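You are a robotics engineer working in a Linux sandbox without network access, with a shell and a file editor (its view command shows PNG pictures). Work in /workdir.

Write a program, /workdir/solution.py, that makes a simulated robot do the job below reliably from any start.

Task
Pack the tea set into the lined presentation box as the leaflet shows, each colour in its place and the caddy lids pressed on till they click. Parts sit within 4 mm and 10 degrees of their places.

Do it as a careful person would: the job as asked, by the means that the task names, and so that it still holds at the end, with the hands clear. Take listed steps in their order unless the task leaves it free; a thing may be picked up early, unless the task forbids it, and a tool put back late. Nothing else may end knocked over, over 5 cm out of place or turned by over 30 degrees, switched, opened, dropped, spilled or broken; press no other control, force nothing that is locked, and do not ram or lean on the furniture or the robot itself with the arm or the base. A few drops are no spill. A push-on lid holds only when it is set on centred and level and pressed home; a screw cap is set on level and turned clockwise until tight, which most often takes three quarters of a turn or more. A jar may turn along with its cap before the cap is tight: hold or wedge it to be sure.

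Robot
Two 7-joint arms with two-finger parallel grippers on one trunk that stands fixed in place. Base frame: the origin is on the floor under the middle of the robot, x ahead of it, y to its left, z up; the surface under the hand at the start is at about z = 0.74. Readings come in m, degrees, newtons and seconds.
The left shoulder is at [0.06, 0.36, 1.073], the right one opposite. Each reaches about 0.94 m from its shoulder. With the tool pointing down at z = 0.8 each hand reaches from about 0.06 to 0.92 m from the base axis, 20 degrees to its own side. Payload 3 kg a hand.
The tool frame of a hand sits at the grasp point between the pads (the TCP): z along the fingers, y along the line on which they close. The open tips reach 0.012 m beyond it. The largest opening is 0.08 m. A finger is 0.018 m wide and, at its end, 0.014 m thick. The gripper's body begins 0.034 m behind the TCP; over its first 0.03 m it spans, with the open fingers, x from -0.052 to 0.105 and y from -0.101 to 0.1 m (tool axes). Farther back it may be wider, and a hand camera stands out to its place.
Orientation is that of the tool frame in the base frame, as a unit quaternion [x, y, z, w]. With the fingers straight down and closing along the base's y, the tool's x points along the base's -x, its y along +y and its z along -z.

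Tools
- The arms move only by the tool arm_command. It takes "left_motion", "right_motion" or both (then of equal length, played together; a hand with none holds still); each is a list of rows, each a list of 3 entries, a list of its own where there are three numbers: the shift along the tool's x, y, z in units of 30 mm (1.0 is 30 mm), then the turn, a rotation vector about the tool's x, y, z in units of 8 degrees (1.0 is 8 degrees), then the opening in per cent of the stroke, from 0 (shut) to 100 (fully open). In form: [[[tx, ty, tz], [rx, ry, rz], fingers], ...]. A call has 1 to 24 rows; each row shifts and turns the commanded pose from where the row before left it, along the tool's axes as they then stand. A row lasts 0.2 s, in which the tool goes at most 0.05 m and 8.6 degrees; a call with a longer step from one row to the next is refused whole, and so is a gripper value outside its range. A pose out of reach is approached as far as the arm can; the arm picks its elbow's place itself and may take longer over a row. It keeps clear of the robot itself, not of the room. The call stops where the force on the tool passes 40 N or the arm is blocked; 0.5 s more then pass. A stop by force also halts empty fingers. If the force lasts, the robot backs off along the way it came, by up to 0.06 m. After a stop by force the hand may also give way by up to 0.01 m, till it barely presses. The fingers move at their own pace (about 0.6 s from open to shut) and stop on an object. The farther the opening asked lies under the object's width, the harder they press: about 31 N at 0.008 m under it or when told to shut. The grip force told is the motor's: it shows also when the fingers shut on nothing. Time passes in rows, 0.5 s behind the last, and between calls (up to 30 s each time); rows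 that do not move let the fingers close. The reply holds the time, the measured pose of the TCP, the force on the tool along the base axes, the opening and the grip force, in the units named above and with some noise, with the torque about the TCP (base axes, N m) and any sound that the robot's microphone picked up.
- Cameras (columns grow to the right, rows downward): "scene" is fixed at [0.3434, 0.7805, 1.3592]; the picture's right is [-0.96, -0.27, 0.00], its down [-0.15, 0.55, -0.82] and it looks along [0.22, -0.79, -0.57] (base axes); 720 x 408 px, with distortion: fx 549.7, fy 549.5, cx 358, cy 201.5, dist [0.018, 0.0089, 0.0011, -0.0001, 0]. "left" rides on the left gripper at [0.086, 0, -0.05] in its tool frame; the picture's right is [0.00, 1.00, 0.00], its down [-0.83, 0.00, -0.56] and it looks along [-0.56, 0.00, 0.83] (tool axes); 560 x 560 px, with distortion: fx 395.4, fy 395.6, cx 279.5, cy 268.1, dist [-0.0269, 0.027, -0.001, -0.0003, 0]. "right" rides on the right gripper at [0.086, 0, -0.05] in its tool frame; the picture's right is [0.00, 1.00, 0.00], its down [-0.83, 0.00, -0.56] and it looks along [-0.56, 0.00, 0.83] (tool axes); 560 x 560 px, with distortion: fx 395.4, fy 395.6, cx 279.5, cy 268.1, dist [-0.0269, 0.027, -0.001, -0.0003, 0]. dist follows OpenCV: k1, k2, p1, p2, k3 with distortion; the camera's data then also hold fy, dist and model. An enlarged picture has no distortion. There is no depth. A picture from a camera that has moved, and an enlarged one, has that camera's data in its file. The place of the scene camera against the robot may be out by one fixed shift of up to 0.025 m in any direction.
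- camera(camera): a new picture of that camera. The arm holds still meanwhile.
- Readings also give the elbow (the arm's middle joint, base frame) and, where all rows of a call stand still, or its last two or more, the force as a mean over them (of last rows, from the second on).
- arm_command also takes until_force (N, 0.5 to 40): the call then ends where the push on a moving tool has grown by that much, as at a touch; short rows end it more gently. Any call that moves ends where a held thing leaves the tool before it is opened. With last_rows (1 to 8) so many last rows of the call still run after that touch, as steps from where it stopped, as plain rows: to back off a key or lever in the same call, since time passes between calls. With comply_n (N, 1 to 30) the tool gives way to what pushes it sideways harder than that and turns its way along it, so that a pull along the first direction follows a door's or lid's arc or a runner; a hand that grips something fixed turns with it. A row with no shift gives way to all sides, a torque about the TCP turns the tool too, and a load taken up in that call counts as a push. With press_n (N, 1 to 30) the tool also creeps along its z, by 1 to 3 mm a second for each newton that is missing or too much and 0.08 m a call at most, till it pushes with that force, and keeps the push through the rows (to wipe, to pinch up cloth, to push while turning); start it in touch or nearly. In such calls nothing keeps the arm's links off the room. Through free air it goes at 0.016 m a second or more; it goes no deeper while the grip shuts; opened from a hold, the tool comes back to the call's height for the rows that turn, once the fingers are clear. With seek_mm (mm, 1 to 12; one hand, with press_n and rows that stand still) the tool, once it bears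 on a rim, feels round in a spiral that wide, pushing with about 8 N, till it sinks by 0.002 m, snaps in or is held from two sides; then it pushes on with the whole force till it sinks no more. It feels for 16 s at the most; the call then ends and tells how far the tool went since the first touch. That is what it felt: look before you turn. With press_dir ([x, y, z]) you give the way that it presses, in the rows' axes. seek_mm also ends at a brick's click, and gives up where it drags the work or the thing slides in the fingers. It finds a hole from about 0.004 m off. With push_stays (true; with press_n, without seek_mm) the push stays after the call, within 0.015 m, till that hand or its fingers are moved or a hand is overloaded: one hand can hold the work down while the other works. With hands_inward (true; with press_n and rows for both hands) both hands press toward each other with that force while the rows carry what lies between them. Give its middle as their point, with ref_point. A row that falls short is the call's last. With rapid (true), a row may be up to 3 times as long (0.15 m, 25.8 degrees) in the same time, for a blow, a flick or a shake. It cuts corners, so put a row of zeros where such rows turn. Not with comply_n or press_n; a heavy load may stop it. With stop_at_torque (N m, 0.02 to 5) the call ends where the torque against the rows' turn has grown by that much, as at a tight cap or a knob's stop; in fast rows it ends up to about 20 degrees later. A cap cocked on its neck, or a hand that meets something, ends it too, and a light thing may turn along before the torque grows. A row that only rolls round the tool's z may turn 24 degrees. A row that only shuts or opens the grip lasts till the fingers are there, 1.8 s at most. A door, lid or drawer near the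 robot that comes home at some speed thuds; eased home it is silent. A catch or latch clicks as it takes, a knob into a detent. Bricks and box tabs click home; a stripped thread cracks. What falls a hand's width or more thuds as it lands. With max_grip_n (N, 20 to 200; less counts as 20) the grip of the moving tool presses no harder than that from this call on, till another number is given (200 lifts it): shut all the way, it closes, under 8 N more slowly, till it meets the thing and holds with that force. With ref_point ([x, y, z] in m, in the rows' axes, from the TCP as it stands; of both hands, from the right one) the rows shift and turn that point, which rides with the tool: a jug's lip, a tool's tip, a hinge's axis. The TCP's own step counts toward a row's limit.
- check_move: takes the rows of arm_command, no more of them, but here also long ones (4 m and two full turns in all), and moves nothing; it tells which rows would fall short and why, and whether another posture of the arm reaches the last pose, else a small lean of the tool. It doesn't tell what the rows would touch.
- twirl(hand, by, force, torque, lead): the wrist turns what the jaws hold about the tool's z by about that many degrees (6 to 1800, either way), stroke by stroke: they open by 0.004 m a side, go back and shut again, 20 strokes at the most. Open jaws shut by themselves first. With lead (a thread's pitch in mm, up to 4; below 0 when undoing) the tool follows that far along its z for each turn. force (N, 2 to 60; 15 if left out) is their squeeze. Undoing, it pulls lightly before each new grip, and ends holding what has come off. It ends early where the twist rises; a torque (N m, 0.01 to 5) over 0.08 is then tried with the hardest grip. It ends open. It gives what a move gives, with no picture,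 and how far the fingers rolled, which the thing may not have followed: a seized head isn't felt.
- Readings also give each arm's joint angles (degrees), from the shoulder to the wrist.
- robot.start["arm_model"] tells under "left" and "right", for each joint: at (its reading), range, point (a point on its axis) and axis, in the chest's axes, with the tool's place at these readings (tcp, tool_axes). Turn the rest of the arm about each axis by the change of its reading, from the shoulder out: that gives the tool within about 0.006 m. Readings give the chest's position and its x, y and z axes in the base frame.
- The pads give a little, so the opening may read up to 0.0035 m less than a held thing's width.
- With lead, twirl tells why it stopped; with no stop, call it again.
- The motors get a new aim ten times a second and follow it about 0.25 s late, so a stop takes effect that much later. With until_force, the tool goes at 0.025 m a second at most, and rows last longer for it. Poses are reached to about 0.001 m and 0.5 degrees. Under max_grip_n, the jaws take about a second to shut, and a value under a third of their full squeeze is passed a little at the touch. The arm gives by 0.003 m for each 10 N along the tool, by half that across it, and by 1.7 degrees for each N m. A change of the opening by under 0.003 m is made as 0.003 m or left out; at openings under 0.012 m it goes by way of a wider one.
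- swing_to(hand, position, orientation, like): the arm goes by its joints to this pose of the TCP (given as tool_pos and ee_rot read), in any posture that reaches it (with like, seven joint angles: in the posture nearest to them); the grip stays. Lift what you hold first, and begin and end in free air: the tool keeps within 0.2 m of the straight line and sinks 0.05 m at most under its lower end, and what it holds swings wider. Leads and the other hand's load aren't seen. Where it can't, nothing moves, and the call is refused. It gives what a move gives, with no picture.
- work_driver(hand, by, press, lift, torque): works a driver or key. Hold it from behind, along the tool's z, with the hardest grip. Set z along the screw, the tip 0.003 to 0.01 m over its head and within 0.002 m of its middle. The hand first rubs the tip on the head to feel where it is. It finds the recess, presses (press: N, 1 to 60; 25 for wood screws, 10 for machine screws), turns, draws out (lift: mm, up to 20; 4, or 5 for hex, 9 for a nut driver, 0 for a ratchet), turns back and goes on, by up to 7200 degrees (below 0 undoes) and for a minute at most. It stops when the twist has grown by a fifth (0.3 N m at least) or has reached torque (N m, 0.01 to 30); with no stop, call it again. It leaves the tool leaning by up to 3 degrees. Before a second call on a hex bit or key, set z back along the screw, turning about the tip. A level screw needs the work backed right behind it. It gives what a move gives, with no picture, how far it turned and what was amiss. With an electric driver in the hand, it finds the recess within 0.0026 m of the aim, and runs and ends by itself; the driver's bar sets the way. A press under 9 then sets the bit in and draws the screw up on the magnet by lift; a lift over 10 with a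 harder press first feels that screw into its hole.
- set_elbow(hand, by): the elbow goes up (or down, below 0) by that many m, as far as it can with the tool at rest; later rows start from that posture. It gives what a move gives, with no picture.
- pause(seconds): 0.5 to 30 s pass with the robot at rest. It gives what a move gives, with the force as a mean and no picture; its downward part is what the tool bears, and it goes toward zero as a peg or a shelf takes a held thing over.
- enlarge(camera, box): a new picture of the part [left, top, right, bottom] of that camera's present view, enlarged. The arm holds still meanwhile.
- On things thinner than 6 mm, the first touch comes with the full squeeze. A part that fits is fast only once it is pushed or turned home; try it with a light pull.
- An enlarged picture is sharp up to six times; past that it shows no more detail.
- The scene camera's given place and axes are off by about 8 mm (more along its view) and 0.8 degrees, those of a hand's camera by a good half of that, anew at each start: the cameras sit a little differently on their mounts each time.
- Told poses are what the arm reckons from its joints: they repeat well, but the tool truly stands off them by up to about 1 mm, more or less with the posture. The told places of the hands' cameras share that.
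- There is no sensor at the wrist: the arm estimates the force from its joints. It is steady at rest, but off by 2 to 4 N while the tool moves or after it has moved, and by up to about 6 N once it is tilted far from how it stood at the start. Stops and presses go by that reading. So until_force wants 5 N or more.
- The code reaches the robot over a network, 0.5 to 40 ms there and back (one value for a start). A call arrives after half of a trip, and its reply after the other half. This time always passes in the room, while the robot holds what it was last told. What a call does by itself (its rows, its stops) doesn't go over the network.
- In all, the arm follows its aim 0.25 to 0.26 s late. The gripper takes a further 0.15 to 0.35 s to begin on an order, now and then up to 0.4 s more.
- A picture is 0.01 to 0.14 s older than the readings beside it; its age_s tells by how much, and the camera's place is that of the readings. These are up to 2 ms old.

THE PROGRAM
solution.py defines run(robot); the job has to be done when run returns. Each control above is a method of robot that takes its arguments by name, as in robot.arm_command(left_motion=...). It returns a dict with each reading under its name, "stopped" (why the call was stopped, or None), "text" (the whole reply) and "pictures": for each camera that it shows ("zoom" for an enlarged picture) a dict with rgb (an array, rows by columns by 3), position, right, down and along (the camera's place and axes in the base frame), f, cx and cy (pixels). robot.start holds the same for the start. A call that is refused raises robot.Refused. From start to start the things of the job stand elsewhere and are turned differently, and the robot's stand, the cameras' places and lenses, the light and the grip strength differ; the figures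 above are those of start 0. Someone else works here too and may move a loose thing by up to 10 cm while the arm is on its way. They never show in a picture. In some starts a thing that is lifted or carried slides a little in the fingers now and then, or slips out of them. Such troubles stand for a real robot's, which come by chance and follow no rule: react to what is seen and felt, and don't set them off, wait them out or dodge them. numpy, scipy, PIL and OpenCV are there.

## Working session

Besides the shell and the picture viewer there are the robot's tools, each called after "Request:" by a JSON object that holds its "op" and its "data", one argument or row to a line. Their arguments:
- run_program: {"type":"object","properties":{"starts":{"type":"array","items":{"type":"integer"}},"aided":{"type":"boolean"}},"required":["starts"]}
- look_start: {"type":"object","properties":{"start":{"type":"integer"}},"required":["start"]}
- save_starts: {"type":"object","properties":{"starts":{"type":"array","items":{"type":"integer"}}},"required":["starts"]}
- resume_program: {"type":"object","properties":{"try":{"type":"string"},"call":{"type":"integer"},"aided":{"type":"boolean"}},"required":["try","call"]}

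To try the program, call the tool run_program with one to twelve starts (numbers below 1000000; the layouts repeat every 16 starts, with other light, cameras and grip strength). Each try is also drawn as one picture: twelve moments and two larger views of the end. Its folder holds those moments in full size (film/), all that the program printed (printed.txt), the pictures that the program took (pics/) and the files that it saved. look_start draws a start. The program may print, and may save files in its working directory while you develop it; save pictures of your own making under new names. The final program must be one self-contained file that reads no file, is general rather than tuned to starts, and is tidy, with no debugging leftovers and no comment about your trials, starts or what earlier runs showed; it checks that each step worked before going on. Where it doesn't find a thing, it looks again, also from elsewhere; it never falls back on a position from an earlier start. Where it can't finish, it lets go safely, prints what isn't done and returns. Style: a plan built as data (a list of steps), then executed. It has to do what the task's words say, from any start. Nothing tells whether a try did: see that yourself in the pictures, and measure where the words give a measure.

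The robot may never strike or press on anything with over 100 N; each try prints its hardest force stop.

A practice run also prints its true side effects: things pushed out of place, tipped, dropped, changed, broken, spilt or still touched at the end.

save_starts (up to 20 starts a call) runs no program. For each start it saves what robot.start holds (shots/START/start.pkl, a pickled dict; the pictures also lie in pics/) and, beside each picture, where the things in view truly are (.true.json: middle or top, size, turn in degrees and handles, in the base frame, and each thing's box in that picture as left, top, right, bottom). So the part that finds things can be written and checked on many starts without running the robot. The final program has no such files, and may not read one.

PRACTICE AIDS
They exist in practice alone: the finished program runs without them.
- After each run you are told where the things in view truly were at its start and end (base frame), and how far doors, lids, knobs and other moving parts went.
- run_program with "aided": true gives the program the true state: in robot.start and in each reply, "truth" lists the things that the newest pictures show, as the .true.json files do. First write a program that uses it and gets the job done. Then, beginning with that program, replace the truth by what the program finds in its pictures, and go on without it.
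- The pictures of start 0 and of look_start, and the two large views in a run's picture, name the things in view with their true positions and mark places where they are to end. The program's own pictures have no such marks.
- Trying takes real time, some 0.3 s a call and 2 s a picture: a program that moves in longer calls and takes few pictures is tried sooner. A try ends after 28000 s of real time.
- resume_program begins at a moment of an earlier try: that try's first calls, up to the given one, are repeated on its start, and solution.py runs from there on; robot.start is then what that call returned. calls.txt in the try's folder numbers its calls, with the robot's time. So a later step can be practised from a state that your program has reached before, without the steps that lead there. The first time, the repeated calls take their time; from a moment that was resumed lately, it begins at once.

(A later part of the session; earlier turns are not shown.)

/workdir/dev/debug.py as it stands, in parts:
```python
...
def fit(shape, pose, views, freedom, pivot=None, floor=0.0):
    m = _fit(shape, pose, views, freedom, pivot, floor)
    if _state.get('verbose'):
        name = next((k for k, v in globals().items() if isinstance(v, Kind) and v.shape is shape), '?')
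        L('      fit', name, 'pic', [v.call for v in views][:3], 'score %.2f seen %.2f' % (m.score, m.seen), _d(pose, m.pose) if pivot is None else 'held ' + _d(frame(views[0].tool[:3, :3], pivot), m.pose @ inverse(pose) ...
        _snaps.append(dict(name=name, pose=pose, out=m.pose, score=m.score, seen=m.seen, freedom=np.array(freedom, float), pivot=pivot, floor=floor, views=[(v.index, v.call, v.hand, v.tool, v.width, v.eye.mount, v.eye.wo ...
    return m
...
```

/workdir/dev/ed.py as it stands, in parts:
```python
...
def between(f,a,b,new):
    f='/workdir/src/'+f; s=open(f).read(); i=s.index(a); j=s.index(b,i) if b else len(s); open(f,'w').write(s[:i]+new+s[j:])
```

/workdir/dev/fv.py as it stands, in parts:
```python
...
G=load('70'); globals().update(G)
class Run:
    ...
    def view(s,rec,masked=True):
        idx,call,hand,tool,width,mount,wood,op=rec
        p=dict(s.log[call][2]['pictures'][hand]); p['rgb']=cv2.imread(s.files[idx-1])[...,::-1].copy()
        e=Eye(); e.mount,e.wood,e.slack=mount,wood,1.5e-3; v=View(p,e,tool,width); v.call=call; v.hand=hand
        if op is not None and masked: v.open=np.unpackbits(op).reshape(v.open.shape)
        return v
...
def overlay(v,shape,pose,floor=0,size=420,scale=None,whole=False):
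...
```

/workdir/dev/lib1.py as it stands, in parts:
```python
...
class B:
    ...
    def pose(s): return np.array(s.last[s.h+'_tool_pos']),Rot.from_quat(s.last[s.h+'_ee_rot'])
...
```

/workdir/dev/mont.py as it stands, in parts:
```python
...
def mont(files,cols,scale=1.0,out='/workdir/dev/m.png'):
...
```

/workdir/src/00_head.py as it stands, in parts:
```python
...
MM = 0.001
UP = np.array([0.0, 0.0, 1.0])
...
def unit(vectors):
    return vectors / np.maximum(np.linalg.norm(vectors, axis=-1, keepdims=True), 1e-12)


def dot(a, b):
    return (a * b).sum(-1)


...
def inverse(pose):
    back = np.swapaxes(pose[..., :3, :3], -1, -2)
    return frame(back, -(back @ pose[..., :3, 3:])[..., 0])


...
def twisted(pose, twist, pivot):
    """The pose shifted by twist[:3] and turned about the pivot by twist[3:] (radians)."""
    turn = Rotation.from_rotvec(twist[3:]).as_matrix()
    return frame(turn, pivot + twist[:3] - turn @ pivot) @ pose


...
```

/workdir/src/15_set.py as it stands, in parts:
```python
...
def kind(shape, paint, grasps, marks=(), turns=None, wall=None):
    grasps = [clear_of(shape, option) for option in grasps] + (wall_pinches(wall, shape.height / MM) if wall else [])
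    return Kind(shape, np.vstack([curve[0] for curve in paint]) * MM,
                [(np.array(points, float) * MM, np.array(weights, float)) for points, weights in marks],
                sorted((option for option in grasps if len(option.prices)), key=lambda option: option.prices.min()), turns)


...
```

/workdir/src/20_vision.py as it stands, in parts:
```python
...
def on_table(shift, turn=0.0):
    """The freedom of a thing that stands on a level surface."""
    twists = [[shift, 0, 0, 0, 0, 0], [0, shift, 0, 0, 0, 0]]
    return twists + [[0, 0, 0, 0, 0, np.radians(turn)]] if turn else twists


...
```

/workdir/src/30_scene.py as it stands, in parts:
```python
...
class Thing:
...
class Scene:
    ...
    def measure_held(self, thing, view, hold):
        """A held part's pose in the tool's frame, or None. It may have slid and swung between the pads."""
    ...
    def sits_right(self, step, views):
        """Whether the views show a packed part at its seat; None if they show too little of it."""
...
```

```bash
cd /workdir; cat dev/build.sh dev/debug.py dev/ed.py dev/sum.sh dev/lg.sh dev/fm.py dev/fv.py dev/h1.py; ls runs; nproc
```

```text
#!/bin/bash
cd /workdir; cat src/*.py > solution.py; [ "$1" = debug ] && cat dev/debug.py >> solution.py; python3 -m py_compile solution.py && wc -l solution.py


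# ======== dev only ========
import pickle, time, traceback, functools
_log = open('log.txt', 'w', buffering=1); _state = {'t': 0, 'n': 0, 'pic': 0}; _snaps = []
def L(*a): print('%4d %6.1f' % (_state['n'], _state['t']), *a, file=_log)
def _r(v, k=1): return np.round(np.asarray(v, float), k).tolist()
def _d(a, b):
    d = inverse(a) @ b
    return 'd%s r%s' % (_r(d[:3, 3] * 1e3), _r(np.degrees(Rotation.from_matrix(d[:3, :3]).as_rotvec())))
class Recorder:
    def __init__(s, robot):
        s._r = robot; s.start = robot.start; s.Refused = robot.Refused; s._log = [('start', {}, s._slim(robot.start))]
    def _slim(s, r):
        r = dict(r)
        if r.get('pictures'): r['pictures'] = {c: {k: v for k, v in p.items() if k != 'rgb'} for c, p in r['pictures'].items()}
        return r
    def __getattr__(s, name):
        def f(**kw):
            _state['n'] += 1
            try: r = getattr(s._r, name)(**kw)
            except s.Refused as e:
                s._log.append((name, kw, {'refused': str(e)})); L('REFUSED', e); raise
            s._log.append((name, kw, s._slim(r))); _state['t'] = r.get('t', _state['t']); _state['last'] = r
            if r.get('pictures'): _state['pic'] += 1
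            extra = [l for l in r['text'].split('\n') if not l.startswith(('left_', 'right_', 'chest', 't:', 'taken', 'stops so far')) and 'allow a turn' not in l and 'as much as was asked' not in l]
            if extra: L('   TEXT', ' | '.join(extra)[:400])
            return r
        return f
def _wrap(owner, name, after):
    f = getattr(owner, name) if owner else globals()[name]
    def g(*a, **k):
        t = time.process_time(); r = f(*a, **k); after(r, time.process_time() - t, *a, **k); return r
    setattr(owner, name, g) if owner else globals().__setitem__(name, g)
def _pick(tag):
    def after(p, dt, s, *a):
        if p: L(tag, p.step.part, p.hand.name, 'direct' if p.direct else 'RELAY', 'price %.1f' % p.price, _r(p.tool[:3, 3], 3), _r(p.hand.arm.stance(p.tool)[3:], 0), 'open %.1f' % (p.opening * 1e3), 'rough' * p.grasps.rough, '%.1fs' % dt)
    return after
_wrap(Planner, 'choose', _pick('== CHOOSE')); _wrap(Planner, 'early', _pick('== EARLY')); _wrap(Job, 'approach', _pick('  final'))
_wrap(Planner, 'seat', lambda p, dt, *a: L('  seat', p and 'price %.1f open %.1f drop %.1f' % (p.price, p.opening * 1e3, p.drop * 1e3)))
def _played(r, dt, h, poses, **k):
    R = _state['last']
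    L('    %s %s n%d' % (h.name[0], 'feel' if k else 'move', len(poses)), 'STOP' * r, 'z %.1f' % ((h.tool[2, 3] - .74) * 1e3), 'err', _r((h.tool[:3, 3] - poses[-1][:3, 3]) * 1e3), '%.1fdeg' % np.degrees(Rotation.from_matrix((inverse(h.tool) @ poses[-1])[:3, :3]).magnitude()),
      'w %.1f' % (h.width * 1e3), 'F', R[h.name + '_ft_force'], 'q', _r(R[h.name + '_joint angles'], 0) if len(poses) > 8 and not k else '')
_wrap(Hand, 'play', _played)
def _looked(v, dt, h): v.index = _state['pic']; v.call = _state['n']; v.hand = h.name
_wrap(Hand, 'look', _looked)
_fit = fit
def fit(shape, pose, views, freedom, pivot=None, floor=0.0):
    m = _fit(shape, pose, views, freedom, pivot, floor)
    if _state.get('verbose'):
        name = next((k for k, v in globals().items() if isinstance(v, Kind) and v.shape is shape), '?')
        L('      fit', name, 'pic', [v.call for v in views][:3], 'score %.2f seen %.2f' % (m.score, m.seen), _d(pose, m.pose) if pivot is None else 'held ' + _d(frame(views[0].tool[:3, :3], pivot), m.pose @ inverse(pose) @ frame(views[0].tool[:3, :3], pivot)))
        _snaps.append(dict(name=name, pose=pose, out=m.pose, score=m.score, seen=m.seen, freedom=np.array(freedom, float), pivot=pivot, floor=floor, views=[(v.index, v.call, v.hand, v.tool, v.width, v.eye.mount, v.eye.wood, np.packbits(v.open) if len(views) == 1 else None) for v in views]))
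    return m
def _verbose(owner, name):
    f = getattr(owner, name)
    def g(*a, **k):
        was = _state.get('verbose'); _state['verbose'] = True
        try: return f(*a, **k)
        finally: _state['verbose'] = was
    setattr(owner, name, g)
for _n in ('remeasure', 'measure_box', 'measure_held', 'sits_right'): _verbose(Scene, _n)
_verbose(Job, 'sight_base')
def _stock(r, dt, s, *a):
    L('STOCK %.0fs' % dt, 'table', s.table, 'lost', [t.name for t in [s.leaflet, *s.parts.values()] if t.lost], 'box', _r(s.box.place, 4))
_wrap(Scene, 'take_stock', _stock); _wrap(Scene, 'review', _stock)
_init = Trouble.__init__
def _tinit(s, *a): _init(s, *a); L('!! TROUBLE', *a)
Trouble.__init__ = _tinit
_run = run
def run(robot):
    r = Recorder(robot); t = time.time()
    try: _run(r)
    except Exception: L(traceback.format_exc()); raise
    finally:
        L('END real %.0f cpu %.0f' % (time.time() - t, time.process_time())); pickle.dump(r._log, open('rec.pkl', 'wb')); pickle.dump(_snaps, open('fits.pkl', 'wb'))
def sub(f,*pairs):
    f='/workdir/src/'+f; s=open(f).read()
    for a,b in zip(pairs[::2],pairs[1::2]):
        assert s.count(a)==1,(f,a,s.count(a)); s=s.replace(a,b)
    open(f,'w').write(s)
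def between(f,a,b,new):
    f='/workdir/src/'+f; s=open(f).read(); i=s.index(a); j=s.index(b,i) if b else len(s); open(f,'w').write(s[:i]+new+s[j:])
#!/bin/bash
# summary of debug runs
for r in "$@"; do echo "== $r"; grep "TROUBLE\|TEXT\|RELAY\|EARLY\|END\|REFUSED\|Traceback\|Error\|STOCK.*lost \['" /workdir/runs/$r/log.txt | grep -v "heard: snap$\|final\|out of reach, approached as far as the arm can: row 1$" | cut -c1-${W:-170} | head -${N:-25}; done
#!/bin/bash
# lg.sh run from to [grep -v pattern]
awk -v a=$2 -v b=$3 '$1>=a && $1<=b' /workdir/runs/$1/log.txt | grep -v "seat price\|${4:-zzzz}" | sed 's/ q $//; s/  */ /g; s/, /,/g; s/r\[-*0.0,-*0.0,-*0.0\]//' | cut -c1-${W:-170}
"""fm.py run:call[:kind] ...  -> a.png (small)"""
from fv import *
ims=[]; Rs={}
for a in sys.argv[1:]:
    run,call,*k=a.split(':'); run=glob.glob('/workdir/runs/*_start'+run)[-1] if run.isdigit() and 0 else sorted(glob.glob('/workdir/runs/*_start'+run))[-1] if run.isdigit() else run
    R=Rs.setdefault(run,None) or Run(run); Rs[run]=R
    F=[f for f in R.fits if f['views'] and any(v[1]==int(call) for v in f['views']) and (not k or k[0]=='raw' or f['name']==k[0])]
    if k and k[0]=='raw':
        n=sum(1 for e in R.log[1:int(call)+1] if e[2].get('pictures')); im=cv2.resize(cv2.imread(R.files[n-1]),(336,336),interpolation=cv2.INTER_AREA); cv2.putText(im,a,(4,14),0,.5,(255,255,255)); ims.append(im); continue
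    for name in dict.fromkeys(f['name'] for f in F):
        f=max((f for f in F if f['name']==name),key=lambda f:f['score']); v=R.view([v for v in f['views'] if v[1]==int(call)][0])
        im=overlay(v,G[name].shape,f['out'],f['floor'],size=336); cv2.putText(im,'%s %s %.2f'%(a,name,f['score']),(4,14),0,.45,(255,255,255)); ims.append(im)
mont(ims,4,1,'a.png')
"""view fits of a debug run:  fv.py run_dir call[:kind] ..."""
from ov import *; from mont import mont
G=load('70'); globals().update(G)
class Run:
    def __init__(s,d):
        s.d=d if d.startswith('/') else '/workdir/runs/'+d; s.log=pickle.load(open(s.d+'/rec.pkl','rb')); s.fits=pickle.load(open(s.d+'/fits.pkl','rb'))
        s.files=sorted(f for f in glob.glob(s.d+'/pics/*.png') if not f.split('/')[-1].startswith('000'))
        s.files.sort(key=lambda f:int(f.split('/')[-1].split('_')[0]))
    def view(s,rec,masked=True):
        idx,call,hand,tool,width,mount,wood,op=rec
        p=dict(s.log[call][2]['pictures'][hand]); p['rgb']=cv2.imread(s.files[idx-1])[...,::-1].copy()
        e=Eye(); e.mount,e.wood,e.slack=mount,wood,1.5e-3; v=View(p,e,tool,width); v.call=call; v.hand=hand
        if op is not None and masked: v.open=np.unpackbits(op).reshape(v.open.shape)
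        return v
    def truth(s,call): return s.log[call][2].get('truth')
def overlay(v,shape,pose,floor=0,size=420,scale=None,whole=False):
    c=v.project(pose[:3,3]+pose[:3,2]*shape.height/2); ext=2.5*max(shape.span,shape.height/1.6)*v.lens[0,0]/np.linalg.norm(v.origin-pose[:3,3])
    if whole or ext>560: c,ext=np.array([279.5,279.5]),560
    k=size/ext; M=np.array([[k,0,size/2-k*c[0]],[0,k,size/2-k*c[1]]])
    im=cv2.warpAffine((v.image*(0.65+0.35*v.open[...,None])).astype(np.uint8)[...,::-1],M,(size,size),flags=cv2.INTER_CUBIC)
    for e in outlines(shape,pose,[v],0,floor):
        off,tr=e.nearest(1.0)
        for u,o,t in zip(e.pixels@M[:,:2].T+M[:,2],off,tr):
            cv2.circle(im,(int(u[0]*16),int(u[1]*16)),18,(0,255,0) if t*np.exp(-(o/1.5)**4)>.5 else (0,0,255),-1,cv2.LINE_AA,4)
    return im
if __name__=='__main__':
    R=Run(sys.argv[1]); ims=[]
    for a in sys.argv[2:]:
        call,*k=a.split(':'); F=[f for f in R.fits if f['views'] and any(v[1]==int(call) for v in f['views']) and (not k or f['name']==k[0])]
        for name in dict.fromkeys(f['name'] for f in F):
            f=max((f for f in F if f['name']==name),key=lambda f:f['score']); v=R.view([v for v in f['views'] if v[1]==int(call)][0])
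            im=overlay(v,G[name].shape,f['out'],f['floor']); cv2.putText(im,'%s %s %.2f'%(call,name,f['score']),(4,14),0,.5,(255,255,255)); ims.append(im)
    mont(ims,4,1,'a.png')
from fv import *
import collections
rows=collections.defaultdict(list)
for run in sys.argv[1:]:
    R=Run(run); seen=set()
    for f in R.fits:
        if f['pivot'] is None: continue
        rec=f['views'][0]
        if rec[1] in seen: continue
        seen.add(rec[1])
        v=R.view(rec); sh=G[f['name']].shape; pose=f['pose']; x,y,z=v.tool[:3,:3].T
        spin=[np.r_[0,0,0,pose[:3,2]]*(0.06 if isinstance(sh,Round) else 0.02)] if G[f['name']].turns else []
        hx=unit(np.cross(y,pose[:3,2]))*np.sign(np.cross(y,pose[:3,2])@x)
        m0=fit(sh,pose,[v],[np.r_[2*MM*hx,0,0,0],np.r_[1.2*MM*y,0,0,0]]+spin,pivot=v.tool[:3,3])
        m1=fit(sh,m0.pose,[v],[np.r_[2*MM*x,0,0,0],np.r_[1.2*MM*y,0,0,0],np.r_[2*MM*z,0,0,0],np.r_[0,0,0,.04*y]]+spin,pivot=v.tool[:3,3])
        def d(m):
            t=v.tool[:3,:3].T@(m.pose[:3,3]-pose[:3,3])*1e3; r=np.degrees(Rotation.from_matrix(v.tool[:3,:3].T@m.pose[:3,:3]@pose[:3,:3].T@v.tool[:3,:3]).as_rotvec())
            return np.r_[m.score,t,r[1]]
        rows[f['name']].append(np.r_[d(m0)[:3],d(m1)]); 
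        if f['name'] in ('CADDY_LID','COASTER','POT_LID','SCOOP'): print(run,rec[1],f['name'],np.round(rows[f['name']][-1],2))
np.set_printoptions(suppress=True,linewidth=200)
for k,r in rows.items(): r=np.array(r); print(k,len(r),'med',np.median(r,0).round(2),'mad',(1.48*np.median(np.abs(r-np.median(r,0)),0)).round(2),'min',r[:,0].min().round(2))
002_start0
003_start0
004_start0
005_start6
006_start0
006_start1
006_start2
006_start3
006_start4
006_start5
006_start6
006_start7
007_start10
007_start11
007_start12
007_start13
007_start14
007_start15
007_start8
007_start9
008_start7
009_start0
010_start0
011_start5
011_start9
012_start5
013_start12
014_start19
014_start28
015_start28
016_start16
016_start17
016_start18
016_start20
016_start21
016_start22
2
```

```bash
cd /workdir/dev; export OMP_NUM_THREADS=1 OPENBLAS_NUM_THREADS=1; python3 h1.py 016_start16 016_start17 016_start18 016_start20 016_start21 016_start22 2>&1 | tail -64 | cut -c1-150 | sed 's/016_start//; s/  */ /g' | grep -v "CADDY_LID \[\|SCOOP \["; cat ov.py | head -40
```

```text
16 71 POT_LID [ 0.86 -0.27 0.59 0.84 -1.04 0.63 0.55 -1.47]
16 285 COASTER [0.87 0.98 0.14 0.87 0.85 0.12 0.14 0.02]
16 299 COASTER [ 0.8 -0.22 0.21 0.88 -0.61 0.19 0.41 -0.5 ]
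16 302 COASTER [ 0.77 -0.62 0.38 0.85 -0.5 0.41 -0.58 -0.58]
16 315 COASTER [ 0.81 0.2 0.65 0.83 0.37 0.68 -0.14 0.19]
16 328 COASTER [ 0.76 0.11 0.28 0.85 -0.03 0.3 -0.1 -0.81]
17 100 POT_LID [ 0.77 0.12 0.21 0.77 0.26 0.19 -0.33 -0.55]
17 289 COASTER [ 0.35 -0.53 0.02 0.36 -0.51 -0. -0.55 -0.65]
17 290 COASTER [ 0.37 -0.49 -0.01 0.37 -0.32 -0. -0.47 -0.13]
17 304 COASTER [ 0.81 -0.18 -0.09 0.91 0.92 -0.13 -0.32 1.15]
17 428 COASTER [ 0.9 -0.66 -0.18 0.95 0.56 -0.18 -0.56 1.12]
17 441 COASTER [ 0.75 -1.02 0.24 0.9 -0.39 0.22 -0.77 0.65]
18 126 POT_LID [ 0.79 -0.11 0.41 0.82 -0.86 0.35 0.48 -1.17]
18 306 COASTER [ 0.71 0.45 -0.49 0.93 -0.45 -0.79 1.04 0.2 ]
18 321 COASTER [ 0.76 -0.31 -0.2 0.86 -0.86 -0.18 0.55 -0.74]
18 334 COASTER [ 0.81 -0.41 -0.33 0.85 -0.07 -0.39 -0.1 1.15]
18 339 COASTER [ 0.86 -0.4 -0.22 0.87 0.1 -0.24 -0.5 0.03]
18 362 COASTER [ 0.92 0.1 -0.43 0.95 -0.06 -0.42 0.06 -0.36]
20 109 POT_LID [ 0.89 0.34 0. 0.99 0.95 0.01 -0.55 -0.6 ]
20 297 COASTER [ 0.81 -1.39 -0.16 0.88 -0.99 -0.14 -0.42 0.11]
20 311 COASTER [ 0.51 -0.7 -0.12 0.89 0.44 -0.05 -1.47 -0.03]
20 324 COASTER [ 0.86 1.31 0.21 0.87 1.48 0.21 -0.04 0.35]
20 337 COASTER [ 0.78 -0.57 0.13 0.83 -0.1 0.13 -1.18 -0.58]
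21 80 POT_LID [ 0.6 1.3 -1.16 0.74 0.31 -1.31 0.9 -0.64]
21 285 COASTER [ 0.88 -0.69 -0.41 0.89 -0.86 -0.44 0.29 0.38]
21 298 COASTER [ 0.89 0.11 -0.31 0.89 0.02 -0.33 0.15 0.23]
21 311 COASTER [ 0.85 0.42 -0.57 0.87 0.58 -0.57 0.04 0.29]
21 324 COASTER [ 0.68 0.53 -0.01 0.87 -0.22 0.03 0.83 -0.75]
22 84 POT_LID [ 0.75 1.43 -0.17 0.82 0.68 -0.13 0.93 -0.81]
22 86 POT_LID [ 0.91 0.04 -0.15 0.89 -0.3 -0.12 0.26 -0.39]
22 284 COASTER [ 0.86 -0.2 -0.39 0.86 -0.28 -0.39 0.16 0.22]
22 297 COASTER [ 0.63 -0.72 -0.25 0.84 0.03 -0.46 -0.84 0.14]
22 310 COASTER [ 0.63 -0.5 0. 0.83 0.39 -0.21 -1.08 0.48]
22 323 COASTER [ 0.73 -0.25 -0.22 0.88 -0.04 -0.25 -0.74 -0.54]
22 350 POT_LID [ 0.68 -0.32 -0. 0.75 -1.7 0.08 1.43 -1.05]
PITCHER 7 med [ 0.67 -0.57 0.18 0.82 0.57 0.11 -1.04 -0.26] mad [0.22 1.17 0.25 0.06 0.57 0.31 0.9 0.28] min 0.43
TEAPOT 11 med [ 0.67 -0.07 0.06 0.82 0.24 -0.07 -0.25 -0.09] mad [0.1 0.88 0.51 0.09 0.34 0.47 0.52 0.36] min 0.59
POT_LID 8 med [ 0.78 0.08 0. 0.82 -0.02 0.04 0.52 -0.73] mad [0.13 0.46 0.28 0.09 1.14 0.25 0.59 0.37] min 0.6
STRAINER 8 med [ 0.72 -0.33 0.07 0.87 0.09 -0.09 -0.78 -0.25] mad [0.12 0.5 0.5 0.02 0.99 0.34 0.78 0.16] min 0.57
CADDY 14 med [ 0.81 0.31 -0.24 0.94 0.29 -0.24 -0.03 -0.27] mad [0.18 0.69 0.46 0.02 0.46 0.53 0.52 0.24] min 0.53
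CADDY_LID 12 med [ 0.74 -0.38 0.08 0.91 0.32 -0.17 -0.62 -0.13] mad [0.18 0.66 0.39 0.06 0.79 0.28 0.39 0.56] min 0.54
CUP 48 med [0.76 0.18 0.24 0.84 0.33 0.19 0.14 0.43] mad [0.08 0.58 0.7 0.04 0.74 0.81 0.46 0.54] min 0.59
COASTER 27 med [ 0.8 -0.31 -0.12 0.87 -0.06 -0.14 -0.14 0.11] mad [0.09 0.57 0.31 0.03 0.64 0.36 0.61 0.55] min 0.35
SCOOP 7 med [ 0.82 -0.08 -0.57 0.87 -0.15 -0.39 -0.82 -0.28] mad [0.09 0.66 0.17 0.05 0.66 0.28 0.71 0.34] min 0.67
import sys,glob,pickle,json,cv2,numpy as np
SRC='/workdir/src/'
def load(upto='99'):
    g={}
    exec(compile(''.join(open(f).read() for f in sorted(glob.glob(SRC+'*.py')) if f.split('/')[-1][:2]<=upto),'all','exec'),g); return g
def mkview(G,h,p,last,eye):
    from scipy.spatial.transform import Rotation as Rot
    tool=G['frame'](Rot.from_quat(last[h+'_ee_rot']).as_matrix(),last[h+'_tool_pos'])
    v=G['View'](p,eye,tool,last[h+'_grip_width']); v.hand=h; return v
def draw(G,v,items,scale=1,crop=None,col=(0,0,255)):
    im=cv2.resize(v.image.astype(np.uint8)[...,::-1],None,fx=scale,fy=scale,interpolation=cv2.INTER_CUBIC)
    for sh,pose in items:
        P,T=sh.outline(G['apply'](G['inverse'](pose),v.origin))
        for u in (v.project(G['apply'](pose,P))+0.5)*scale-0.5:
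            if np.abs(u).max()<5000: cv2.circle(im,(int(u[0]*16),int(u[1]*16)),14,col,-1,cv2.LINE_AA,4)
    if crop is not None:
        c=(v.project(items[0][1][:3,3]+[0,0,items[0][0].height/2])*scale).astype(int); im=cv2.getRectSubPix(im,(crop,crop),(float(c[0]),float(c[1])))
    return im
```

```bash
cd /workdir; N=14 dev/sum.sh 016_start18; grep -n "coaster" runs/016_start18/log.txt | grep "CHOOSE\|final" | cut -c1-150
```

```text
== 016_start18
  44   92.0 == CHOOSE teapot left RELAY price 14.7 [0.912, 0.369, 0.771] [2.0, 21.0, -0.0] open 79.2  0.8s
  78  176.7    TEXT the left tool went since the first touch: [0.0026, -0.0027, -0.0016]
  88  192.8 !! TROUBLE the teapot does not sit right
 347  669.1 !! TROUBLE the hand met something above the coaster 1
 377  727.6 END real 728 cpu 47
414: 296  578.6 == CHOOSE coaster 2 right direct price 6.6 [0.754, -0.25, 0.795] [-83.0, -0.0, 0.0] open 70.0  0.4s
417: 299  585.5   final coaster 2 right direct price 5.5 [0.753, -0.25, 0.795] [-83.0, -0.0, 0.0] open 70.0  0.1s
433: 311  610.1 == CHOOSE coaster 3 right direct price 5.9 [0.751, -0.225, 0.795] [97.0, -0.0, 0.0] open 70.0  0.5s
438: 315  616.3   final coaster 3 right direct price 3.7 [0.75, -0.226, 0.797] [7.0, -0.0, 0.0] open 10.6  0.2s
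456: 326  635.7 == CHOOSE coaster 4 right direct price 2.1 [0.747, -0.201, 0.797] [7.0, -0.0, 0.0] open 17.0  0.3s
459: 328  637.9   final coaster 4 right direct price 1.5 [0.747, -0.202, 0.797] [7.0, -0.0, 0.0] open 17.0  0.1s
483: 344  664.3 == CHOOSE coaster 1 right direct price 9.2 [0.757, -0.275, 0.797] [7.0, -0.0, 0.0] open 17.0  0.3s
486: 346  666.6   final coaster 1 right direct price 8.5 [0.756, -0.276, 0.797] [7.0, -0.0, 0.0] open 17.0  0.2s
494: 353  677.8 == CHOOSE coaster 1 right direct price 9.0 [0.756, -0.276, 0.797] [187.0, -0.0, 0.0] open 17.0  0.3s
497: 355  683.0   final coaster 1 right direct price 8.5 [0.757, -0.275, 0.797] [187.0, -0.0, 0.0] open 17.0  0.2s
```

```bash
cd /workdir/dev; export OMP_NUM_THREADS=1 OPENBLAS_NUM_THREADS=1
python3 - <<'E'
from ed import *
between('30_scene.py','    def measure_held(','    def sits_right(','''    def measure_held(self, thing, view, hold):
        """A held part's pose in the tool's frame, or None. It may have slid and swung between the pads."""
        pose, pivot, (x, y, z) = view.tool @ hold, view.tool[:3, 3], view.tool[:3, :3].T
        slips = np.array([np.r_[MM * x, 0, 0, 0], np.r_[MM * z, 0, 0, 0], np.r_[0, 0, 0, np.radians(1) * y]])
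        spin = [np.r_[0, 0, 0, pose[:3, 2]] * (0.1 if isinstance(thing.shape, Round) else 0.02)]
        freedom = [*2.2 * slips, np.r_[1.2 * MM * y, 0, 0, 0]] + (spin if thing.kind.turns else [])
        best = fit(thing.shape, pose, [view], freedom, pivot)
        if best.score < 0.8:
            starts = itertools.product((-5, 0, 5), (-1, 4, 9, 14), (-20, -10, 0, 10, 20))
            rough = [fit(thing.shape, twisted(pose, start @ slips, pivot), [view], slips * [[3], [3], [6]], pivot)
                     for start in np.array(list(starts))]
            slid = max((fit(thing.shape, match.pose, [view], freedom, pivot)
                        for match in sorted(rough, key=lambda match: match.score)[-5:]), key=lambda match: match.score)
            best = slid if slid.score > best.score + 0.12 else best
        return inverse(view.tool) @ best.pose if best.score > 0.55 else None

''')
E
cat > h2.py <<'E'
"""in-hand search under pretended slides"""
from fv import *
import collections,time
rng=np.random.default_rng(int(sys.argv[1])); S=Scene(); rows=collections.defaultdict(list)
def d(a,b,tool):
    t=tool[:3,:3].T@(a[:3,3]-b[:3,3])*1e3; r=np.degrees(Rotation.from_matrix(tool[:3,:3].T@a[:3,:3]@b[:3,:3].T@tool[:3,:3]).as_rotvec()); return np.r_[t,r[1]]
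cnt=collections.Counter()
for run in sys.argv[2:]:
    R=Run(run); seen=set()
    for f in R.fits:
        if f['pivot'] is None: continue
        rec=f['views'][0]
        if rec[1] in seen: continue
        seen.add(rec[1]); cnt[run,f['name']]+=1
        if f['name']=='CUP' and cnt[run,'CUP']>3: continue
        v=R.view(rec); th=Thing('x',G[f['name']]); T=v.tool; hold=inverse(T)@f['pose']; t=time.time()
        h0=S.measure_held(th,v,hold); t0=time.time()-t
        if h0 is None: print(run,rec[1],f['name'],'None'); continue
        e0=d(T@h0,T@hold,T)
        if np.abs(e0).max()>3: print(run,rec[1],f['name'],'moved',e0.round(1))
        sl=np.array([rng.uniform(-3,3),0,rng.uniform(1,12)])*1e-3; sw=np.radians(rng.normal(0,8)).clip(-.35,.35)
        fake=inverse(twisted(np.eye(4),np.r_[sl,0,sw,0],np.zeros(3)))@h0; t=time.time()
        h1=S.measure_held(th,v,fake); t1=time.time()-t
        e=np.full(4,99.) if h1 is None else d(T@h1,T@h0,T)
        rows[f['name']].append(np.r_[np.abs(e),t0,t1])
        if (np.abs(e)>[1.5,1.5,2,3]).any(): print('  bad',run[-2:],rec[1],f['name'],(sl*1e3).round(1),np.degrees(sw).round(),'err',e.round(1))
for k,r in rows.items(): r=np.array(r); print(k,len(r),'med',np.median(r,0).round(2),'tmax',r[:,-1].max().round(1))
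E
(python3 h2.py 1 016_start16 016_start17 016_start18 > /tmp/a.txt 2>&1 &  python3 h2.py 2 016_start20 016_start21 016_start22 > /tmp/b.txt 2>&1; wait); cat /tmp/a.txt /tmp/b.txt | sed 's/  */ /g'
```

```text
 bad 16 53 TEAPOT [2.7 0. 4.4] 4.0 err [-3.9 -0. 0.3 -7.5]
 bad 16 149 CADDY_LID [2.8 0. 9. ] -1.0 err [ -3.3 -0.4 -10.4 2. ]
016_start16 203 CUP moved [-0.4 0.9 1. -3.2]
 bad 16 302 COASTER [0.1 0. 9.3] -4.0 err [ 0.6 0.1 -2.6 -3.2]
 bad 16 340 SCOOP [-2.5 0. 10.4] 7.0 err [-5.5 -0. -3.9 -7.7]
 bad 17 100 POT_LID [ 1. 0. 11.1] -12.0 err [0.7 0. 0.6 5.7]
016_start17 289 COASTER moved [-0.1 0. 13.5 0.2]
016_start17 290 COASTER moved [-0.1 0.1 13.4 0.2]
 bad 17 304 COASTER [0.3 0. 3.2] -12.0 err [ 4.6 -0. -2.9 9.1]
 bad 17 428 COASTER [-1.5 0. 3.8] -6.0 err [ 2.7 0. -2.1 4.2]
 bad 17 454 SCOOP [-2.2 0. 5.1] -6.0 err [ 4.1 0.4 -3.8 4. ]
 bad 18 51 TEAPOT [2. 0. 9.] -20.0 err [ 0.6 0.1 -2.4 -1.8]
 bad 18 69 TEAPOT [-0.3 0. 5. ] -8.0 err [ 4.7 0.1 -1.4 8.3]
 bad 18 75 TEAPOT [-1.8 0. 4.1] -7.0 err [ 1.5 -0.1 1.6 6.1]
 bad 18 96 TEAPOT [-1.1 0. 7.3] 4.0 err [ 1.2 0.4 -3.9 -4.2]
 bad 18 126 POT_LID [ 0.6 0. 11.1] -8.0 err [ 0.5 -0. 0.7 5.4]
 bad 18 208 CUP [-0.6 0. 4.2] -8.0 err [ 3.6 0.1 -2.4 4.8]
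 bad 18 291 SCOOP [-0.7 0. 11.7] -0.0 err [ 2.7 1.7 -13.2 1.1]
PITCHER 3 med [0.02 0.02 0.02 0.01 0.02 0.79] tmax 1.0
TEAPOT 8 med [0.88 0.04 0.82 3. 1.1 1.04] tmax 1.6
POT_LID 3 med [0.53 0.04 0.68 5.4 0.01 0.63] tmax 0.7
STRAINER 4 med [0.01 0. 0. 0.01 0.03 1.14] tmax 1.2
CADDY 7 med [0.02 0. 0.01 0.01 0.02 0.5 ] tmax 0.8
CADDY_LID 6 med [0.26 0.04 0.17 0.28 0.01 0.52] tmax 0.6
CUP 9 med [0.05 0.02 0.03 0.01 0.02 0.87] tmax 1.1
COASTER 15 med [0.06 0.03 0.06 0.07 0.01 0.57] tmax 0.9
SCOOP 4 med [3.39 0.23 3.83 2.55 0.02 0.02] tmax 0.9
 bad 20 195 CADDY_LID [-1.8 0. 10.7] 9.0 err [ 3.2 0.7 -2.4 2.9]
 bad 21 324 COASTER [-1.3 0. 11. ] 7.0 err [ -3.4 -0. -10.2 -7.7]
 bad 22 84 POT_LID [2.2 0. 9.7] -1.0 err [-0. -0. -2.9 -9.1]
 bad 22 268 SCOOP [2.4 0. 8.4] -6.0 err [-0. -0.1 -0.9 5.8]
 bad 22 323 COASTER [1.2 0. 2. ] -7.0 err [ 3. -0. -1.9 6.8]
STRAINER 4 med [0.12 0.01 0.06 0.03 0.05 1.14] tmax 1.3
TEAPOT 3 med [0.03 0.01 0.14 0.18 0.03 1.75] tmax 1.8
PITCHER 4 med [0.16 0.01 0.08 0.04 0.37 0.87] tmax 1.0
POT_LID 5 med [0.09 0.02 0.7 1.79 0.01 0.52] tmax 0.8
CADDY 7 med [0.01 0. 0.01 0.03 0.02 0.63] tmax 0.9
CADDY_LID 6 med [0.13 0.02 0.09 0.26 0.01 0.45] tmax 0.6
CUP 9 med [0.02 0.01 0.01 0.01 0.02 0.84] tmax 1.1
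COASTER 12 med [0.02 0.01 0.03 0.04 0.01 0.76] tmax 1.0
SCOOP 3 med [0.02 0.01 0.12 0.04 0.02 0.64] tmax 1.0
```

```bash
cd /workdir/dev; export OMP_NUM_THREADS=1 OPENBLAS_NUM_THREADS=1
python3 - <<'E'
from ed import *
between('30_scene.py','    def measure_held(','    def sits_right(','''    def measure_held(self, thing, view, hold):
        """A held part's pose in the tool's frame, or None. It may have slid down between the pads, and swung."""
        pose, pivot, across = view.tool @ hold, view.tool[:3, 3], view.tool[:3, 1]
        ahead = unit(np.cross(across, UP))
        slips = np.array([np.r_[MM * ahead, 0, 0, 0], np.r_[MM * np.cross(across, ahead), 0, 0, 0],
                          np.r_[0, 0, 0, np.radians(across)]])
        spin = [np.r_[0, 0, 0, pose[:3, 2]] * (0.1 if isinstance(thing.shape, Round) else 0.02)]
        freedom = [*2.2 * slips, np.r_[1.2 * MM * across, 0, 0, 0]] + (spin if thing.kind.turns else [])

        def best_of(starts):
            matches = [fit(thing.shape, twisted(pose, np.dot(start, slips), pivot), [view], freedom, pivot)
                       for start in itertools.product(*starts)]
            return max(matches, key=lambda match: match.score)

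        best = best_of([[0], [0], [0]])
        for doubt, margin, starts in ((0.93, 0.06, [[0], range(3, 19, 3), [0]]),
                                      (0.72, 0.12, [(-4, 0, 4), range(0, 17, 4), range(-20, 21, 5)])):
            if best.score < doubt and (slid := best_of(starts)).score > best.score + margin:
                best = slid
        return inverse(view.tool) @ best.pose if best.score > 0.55 else None

''')
E
sed -i 's/sl=np.array(\[rng.uniform(-3,3),0,rng.uniform(1,12)\])\*1e-3; sw=np.radians(rng.normal(0,8))/sl=(-T[2,:3]*rng.uniform(2,15)+[rng.normal(0,.7),0,0])*1e-3; sw=np.radians(rng.normal(0,2))/' h2.py
(python3 h2.py 1 016_start16 016_start17 016_start18 > /tmp/a.txt 2>&1 &  python3 h2.py 2 016_start20 016_start21 016_start22 > /tmp/b.txt 2>&1; wait); cat /tmp/a.txt /tmp/b.txt | sed 's/  */ /g' | grep -v " med "; grep -h tmax /tmp/a.txt /tmp/b.txt | awk '{print $1,$NF}' | tr '\n' ' '
```

```text
 bad 16 53 TEAPOT [ 2.4 0. 14.2] 1.0 err [-2.5 -0.1 1.9 -2.1]
016_start16 203 CUP moved [-0.4 0.9 1. -3.3]
 bad 16 203 CUP [-0.3 0. 3.5] -1.0 err [ 2.4 0.3 -2. 1.8]
 bad 16 299 COASTER [-0.7 -0. 5.4] -0.0 err [ 2.1 -0.6 -3.6 -0.2]
 bad 16 328 COASTER [ 0.5 -0. 4.5] -1.0 err [ 1.5 -0.6 -2.2 0.6]
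 bad 17 100 POT_LID [-0.2 0. 10.8] -3.0 err [0.5 0. 0.4 4.5]
016_start17 289 COASTER moved [-0.1 0. 13.5 0.1]
016_start17 290 COASTER moved [-0.1 0.1 13.3 0.1]
 bad 18 51 TEAPOT [ 3.7 -0. 12. ] -5.0 err [ 0.8 0.1 -2.9 -2.1]
 bad 18 96 TEAPOT [-0.3 -0. 6.1] 1.0 err [ 0.2 -0.3 -2.7 -1.9]
 bad 20 195 CADDY_LID [ 0.1 -0. 4.6] 2.0 err [ 1.8 0.8 -1.8 -0.2]
 bad 21 121 CADDY_LID [-2.4 -0.1 14.4] 4.0 err [-1.8 -0.2 1.2 -2.2]
 bad 22 268 SCOOP [0.1 0. 4.7] -1.0 err [ 0.4 -0.1 -0.9 3.2]
 bad 22 350 POT_LID [ 0.2 0. 11. ] 1.0 err [-1.7 -0. 1.8 -0.9]
PITCHER 0.1 TEAPOT 3.5 POT_LID 0.1 STRAINER 0.4 CADDY 0.1 CADDY_LID 0.1 CUP 2.7 COASTER 0.1 SCOOP 0.1 STRAINER 0.3 TEAPOT 0.3 PITCHER 0.1 POT_LID 0.1 CADDY 0.1 CADDY_LID 0.1 CUP 0.2 COASTER 0.2 SCOOP 0.1 
```

```bash
cd /workdir/dev; export OMP_NUM_THREADS=1 OPENBLAS_NUM_THREADS=1; W=140 ./lg.sh 016_start17 279 298 "fit BOX"
cat > h3.py <<'E'
from fv import *
S=Scene(); ims=[]
for a in sys.argv[1:]:
    run,call=a.split(':'); R=Run(sorted(glob.glob('/workdir/runs/*_start'+run))[-1])
    f=next(f for f in R.fits if f['pivot'] is not None and f['views'][0][1]==int(call)); v=R.view(f['views'][0]); th=Thing('x',G[f['name']])
    h=S.measure_held(th,v,inverse(v.tool)@f['pose']); p=v.tool@h if h is not None else f['pose']
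    print(a,fit(th.shape,p,[v],on_table(1e-4)).score); ims.append(overlay(v,th.shape,p,size=336))
mont(ims,4,1,'a.png')
E
python3 h3.py 17:289 17:304
```

```text
 279 529.0 fit CUP pic [279] score 0.86 seen 1.00 d[0.4,0.2,0.0] 
 279 529.0 fit CUP pic [279] score 0.96 seen 1.00 d[0.7,0.9,-4.3] 
 279 529.0 == CHOOSE coaster 2 right direct price 6.3 [0.759,-0.271,0.795] [-102.0,-0.0,0.0] open 70.0 1.4s
 280 533.8 l move n14 z 338.6 err [0.6,1.8,-1.4] 0.4deg w 54.5 F [0.1,-0.7,-2.9] q [-13.0,-38.0,-6.0,153.0,-4.0,65.0,-16.0]
 281 537.7 r move n17 z 124.4 err [0.6,0.1,-0.6] 0.0deg w 69.9 F [-0.5,-0.3,0.4] q [13.0,42.0,-7.0,89.0,6.0,50.0,106.0]
 282 537.7 fit COASTER pic [282] score 0.85 seen 0.84 d[-0.4,0.4,0.0] r[0.0,0.0,-0.4]
 282 537.7 final coaster 2 right direct price 5.2 [0.758,-0.271,0.795] [-102.0,-0.0,0.0] open 70.0 0.1s
 283 540.3 r feel n10 z 81.4 err [0.4,0.3,0.4] 0.1deg w 69.9 F [-1.2,0.4,1.9]
 284 542.8 r feel n10 z 54.7 err [-0.5,0.1,-0.3] 0.1deg w 69.9 F [-0.1,0.3,2.7]
 285 544.6 r move n1 z 54.6 err [-0.1,-0.1,-0.1] 0.0deg w 53.2 F [0.2,0.5,2.0]
 286 546.1 r move n5 z 84.4 err [0.3,0.0,-0.2] 0.0deg w 53.2 F [-0.5,1.1,-1.2]
 288 554.2 r move n35 z 102.5 err [-0.2,-0.5,0.3] 0.2deg w 52.9 F [-1.5,-1.3,1.4] q [5.0,46.0,27.0,90.0,-25.0,50.0,-48.0]
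 289 554.2 fit COASTER pic [289] score 0.36 seen 0.78 held d[0.1,-0.0,-0.6] r[0.0,-0.7,-0.3]
 289 554.2 fit COASTER pic [289] score 0.43 seen 0.82 held d[-3.4,-0.1,3.6] r[0.0,20.3,0.1]
 289 554.2 fit COASTER pic [289] score 0.36 seen 0.82 held d[11.3,-0.2,-12.6] r[-0.0,24.3,-0.4]
 289 554.2 !! TROUBLE the coaster 2 did not go in
 290 554.2 fit COASTER pic [290] score 0.37 seen 0.78 held d[0.1,0.0,-0.7] r[0.0,-0.7,-0.2]
 290 554.2 fit COASTER pic [290] score 0.55 seen 0.84 held d[-2.0,0.0,11.1] r[0.0,4.7,0.0]
 290 554.2 fit COASTER pic [290] score 0.31 seen 0.79 held d[10.7,-0.2,-13.8] r[0.0,23.2,-0.1]
 292 560.8 r move n27 z 110.8 err [-0.6,-1.4,-0.1] 0.1deg w 52.9 F [0.5,-0.4,2.0] q [-28.0,29.0,59.0,134.0,-40.0,42.0,-159.0]
 293 562.9 r feel n8 z 74.7 err [0.3,-0.2,-0.2] 0.1deg w 52.9 F [-0.1,-0.1,1.4]
 294 565.0 r feel n9 STOP z 63.5 err [0.5,0.1,7.6] 0.1deg w 52.9 F [-1.3,-0.8,2.1]
 295 566.1 r move n1 z 63.5 err [0.0,0.0,0.0] 0.0deg w 65.9 F [-1.5,-0.6,1.9]
 296 568.2 r move n8 z 133.3 err [-0.5,0.5,-0.2] 0.0deg w 65.9 F [0.1,0.0,0.0]
 296 568.2 == CHOOSE coaster 1 right direct price 4.9 [0.754,-0.295,0.799] [168.0,-14.0,-0.0] open 17.0 1.3s
 297 573.2 r move n16 z 129.3 err [-0.0,-0.8,0.5] 0.1deg w 16.5 F [-0.3,-0.9,1.2] q [-26.0,42.0,35.0,101.0,-45.0,37.0,-133.0]
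 298 573.2 fit COASTER pic [298] score 0.97 seen 1.00 d[-0.4,0.8,0.0] r[0.0,0.0,0.3]
 298 573.2 final coaster 1 right direct price 3.9 [0.753,-0.295,0.799] [168.0,-14.0,-0.0] open 17.0 0.2s
17:289 0.9324291733518626
17:304 0.8302578554123305
```

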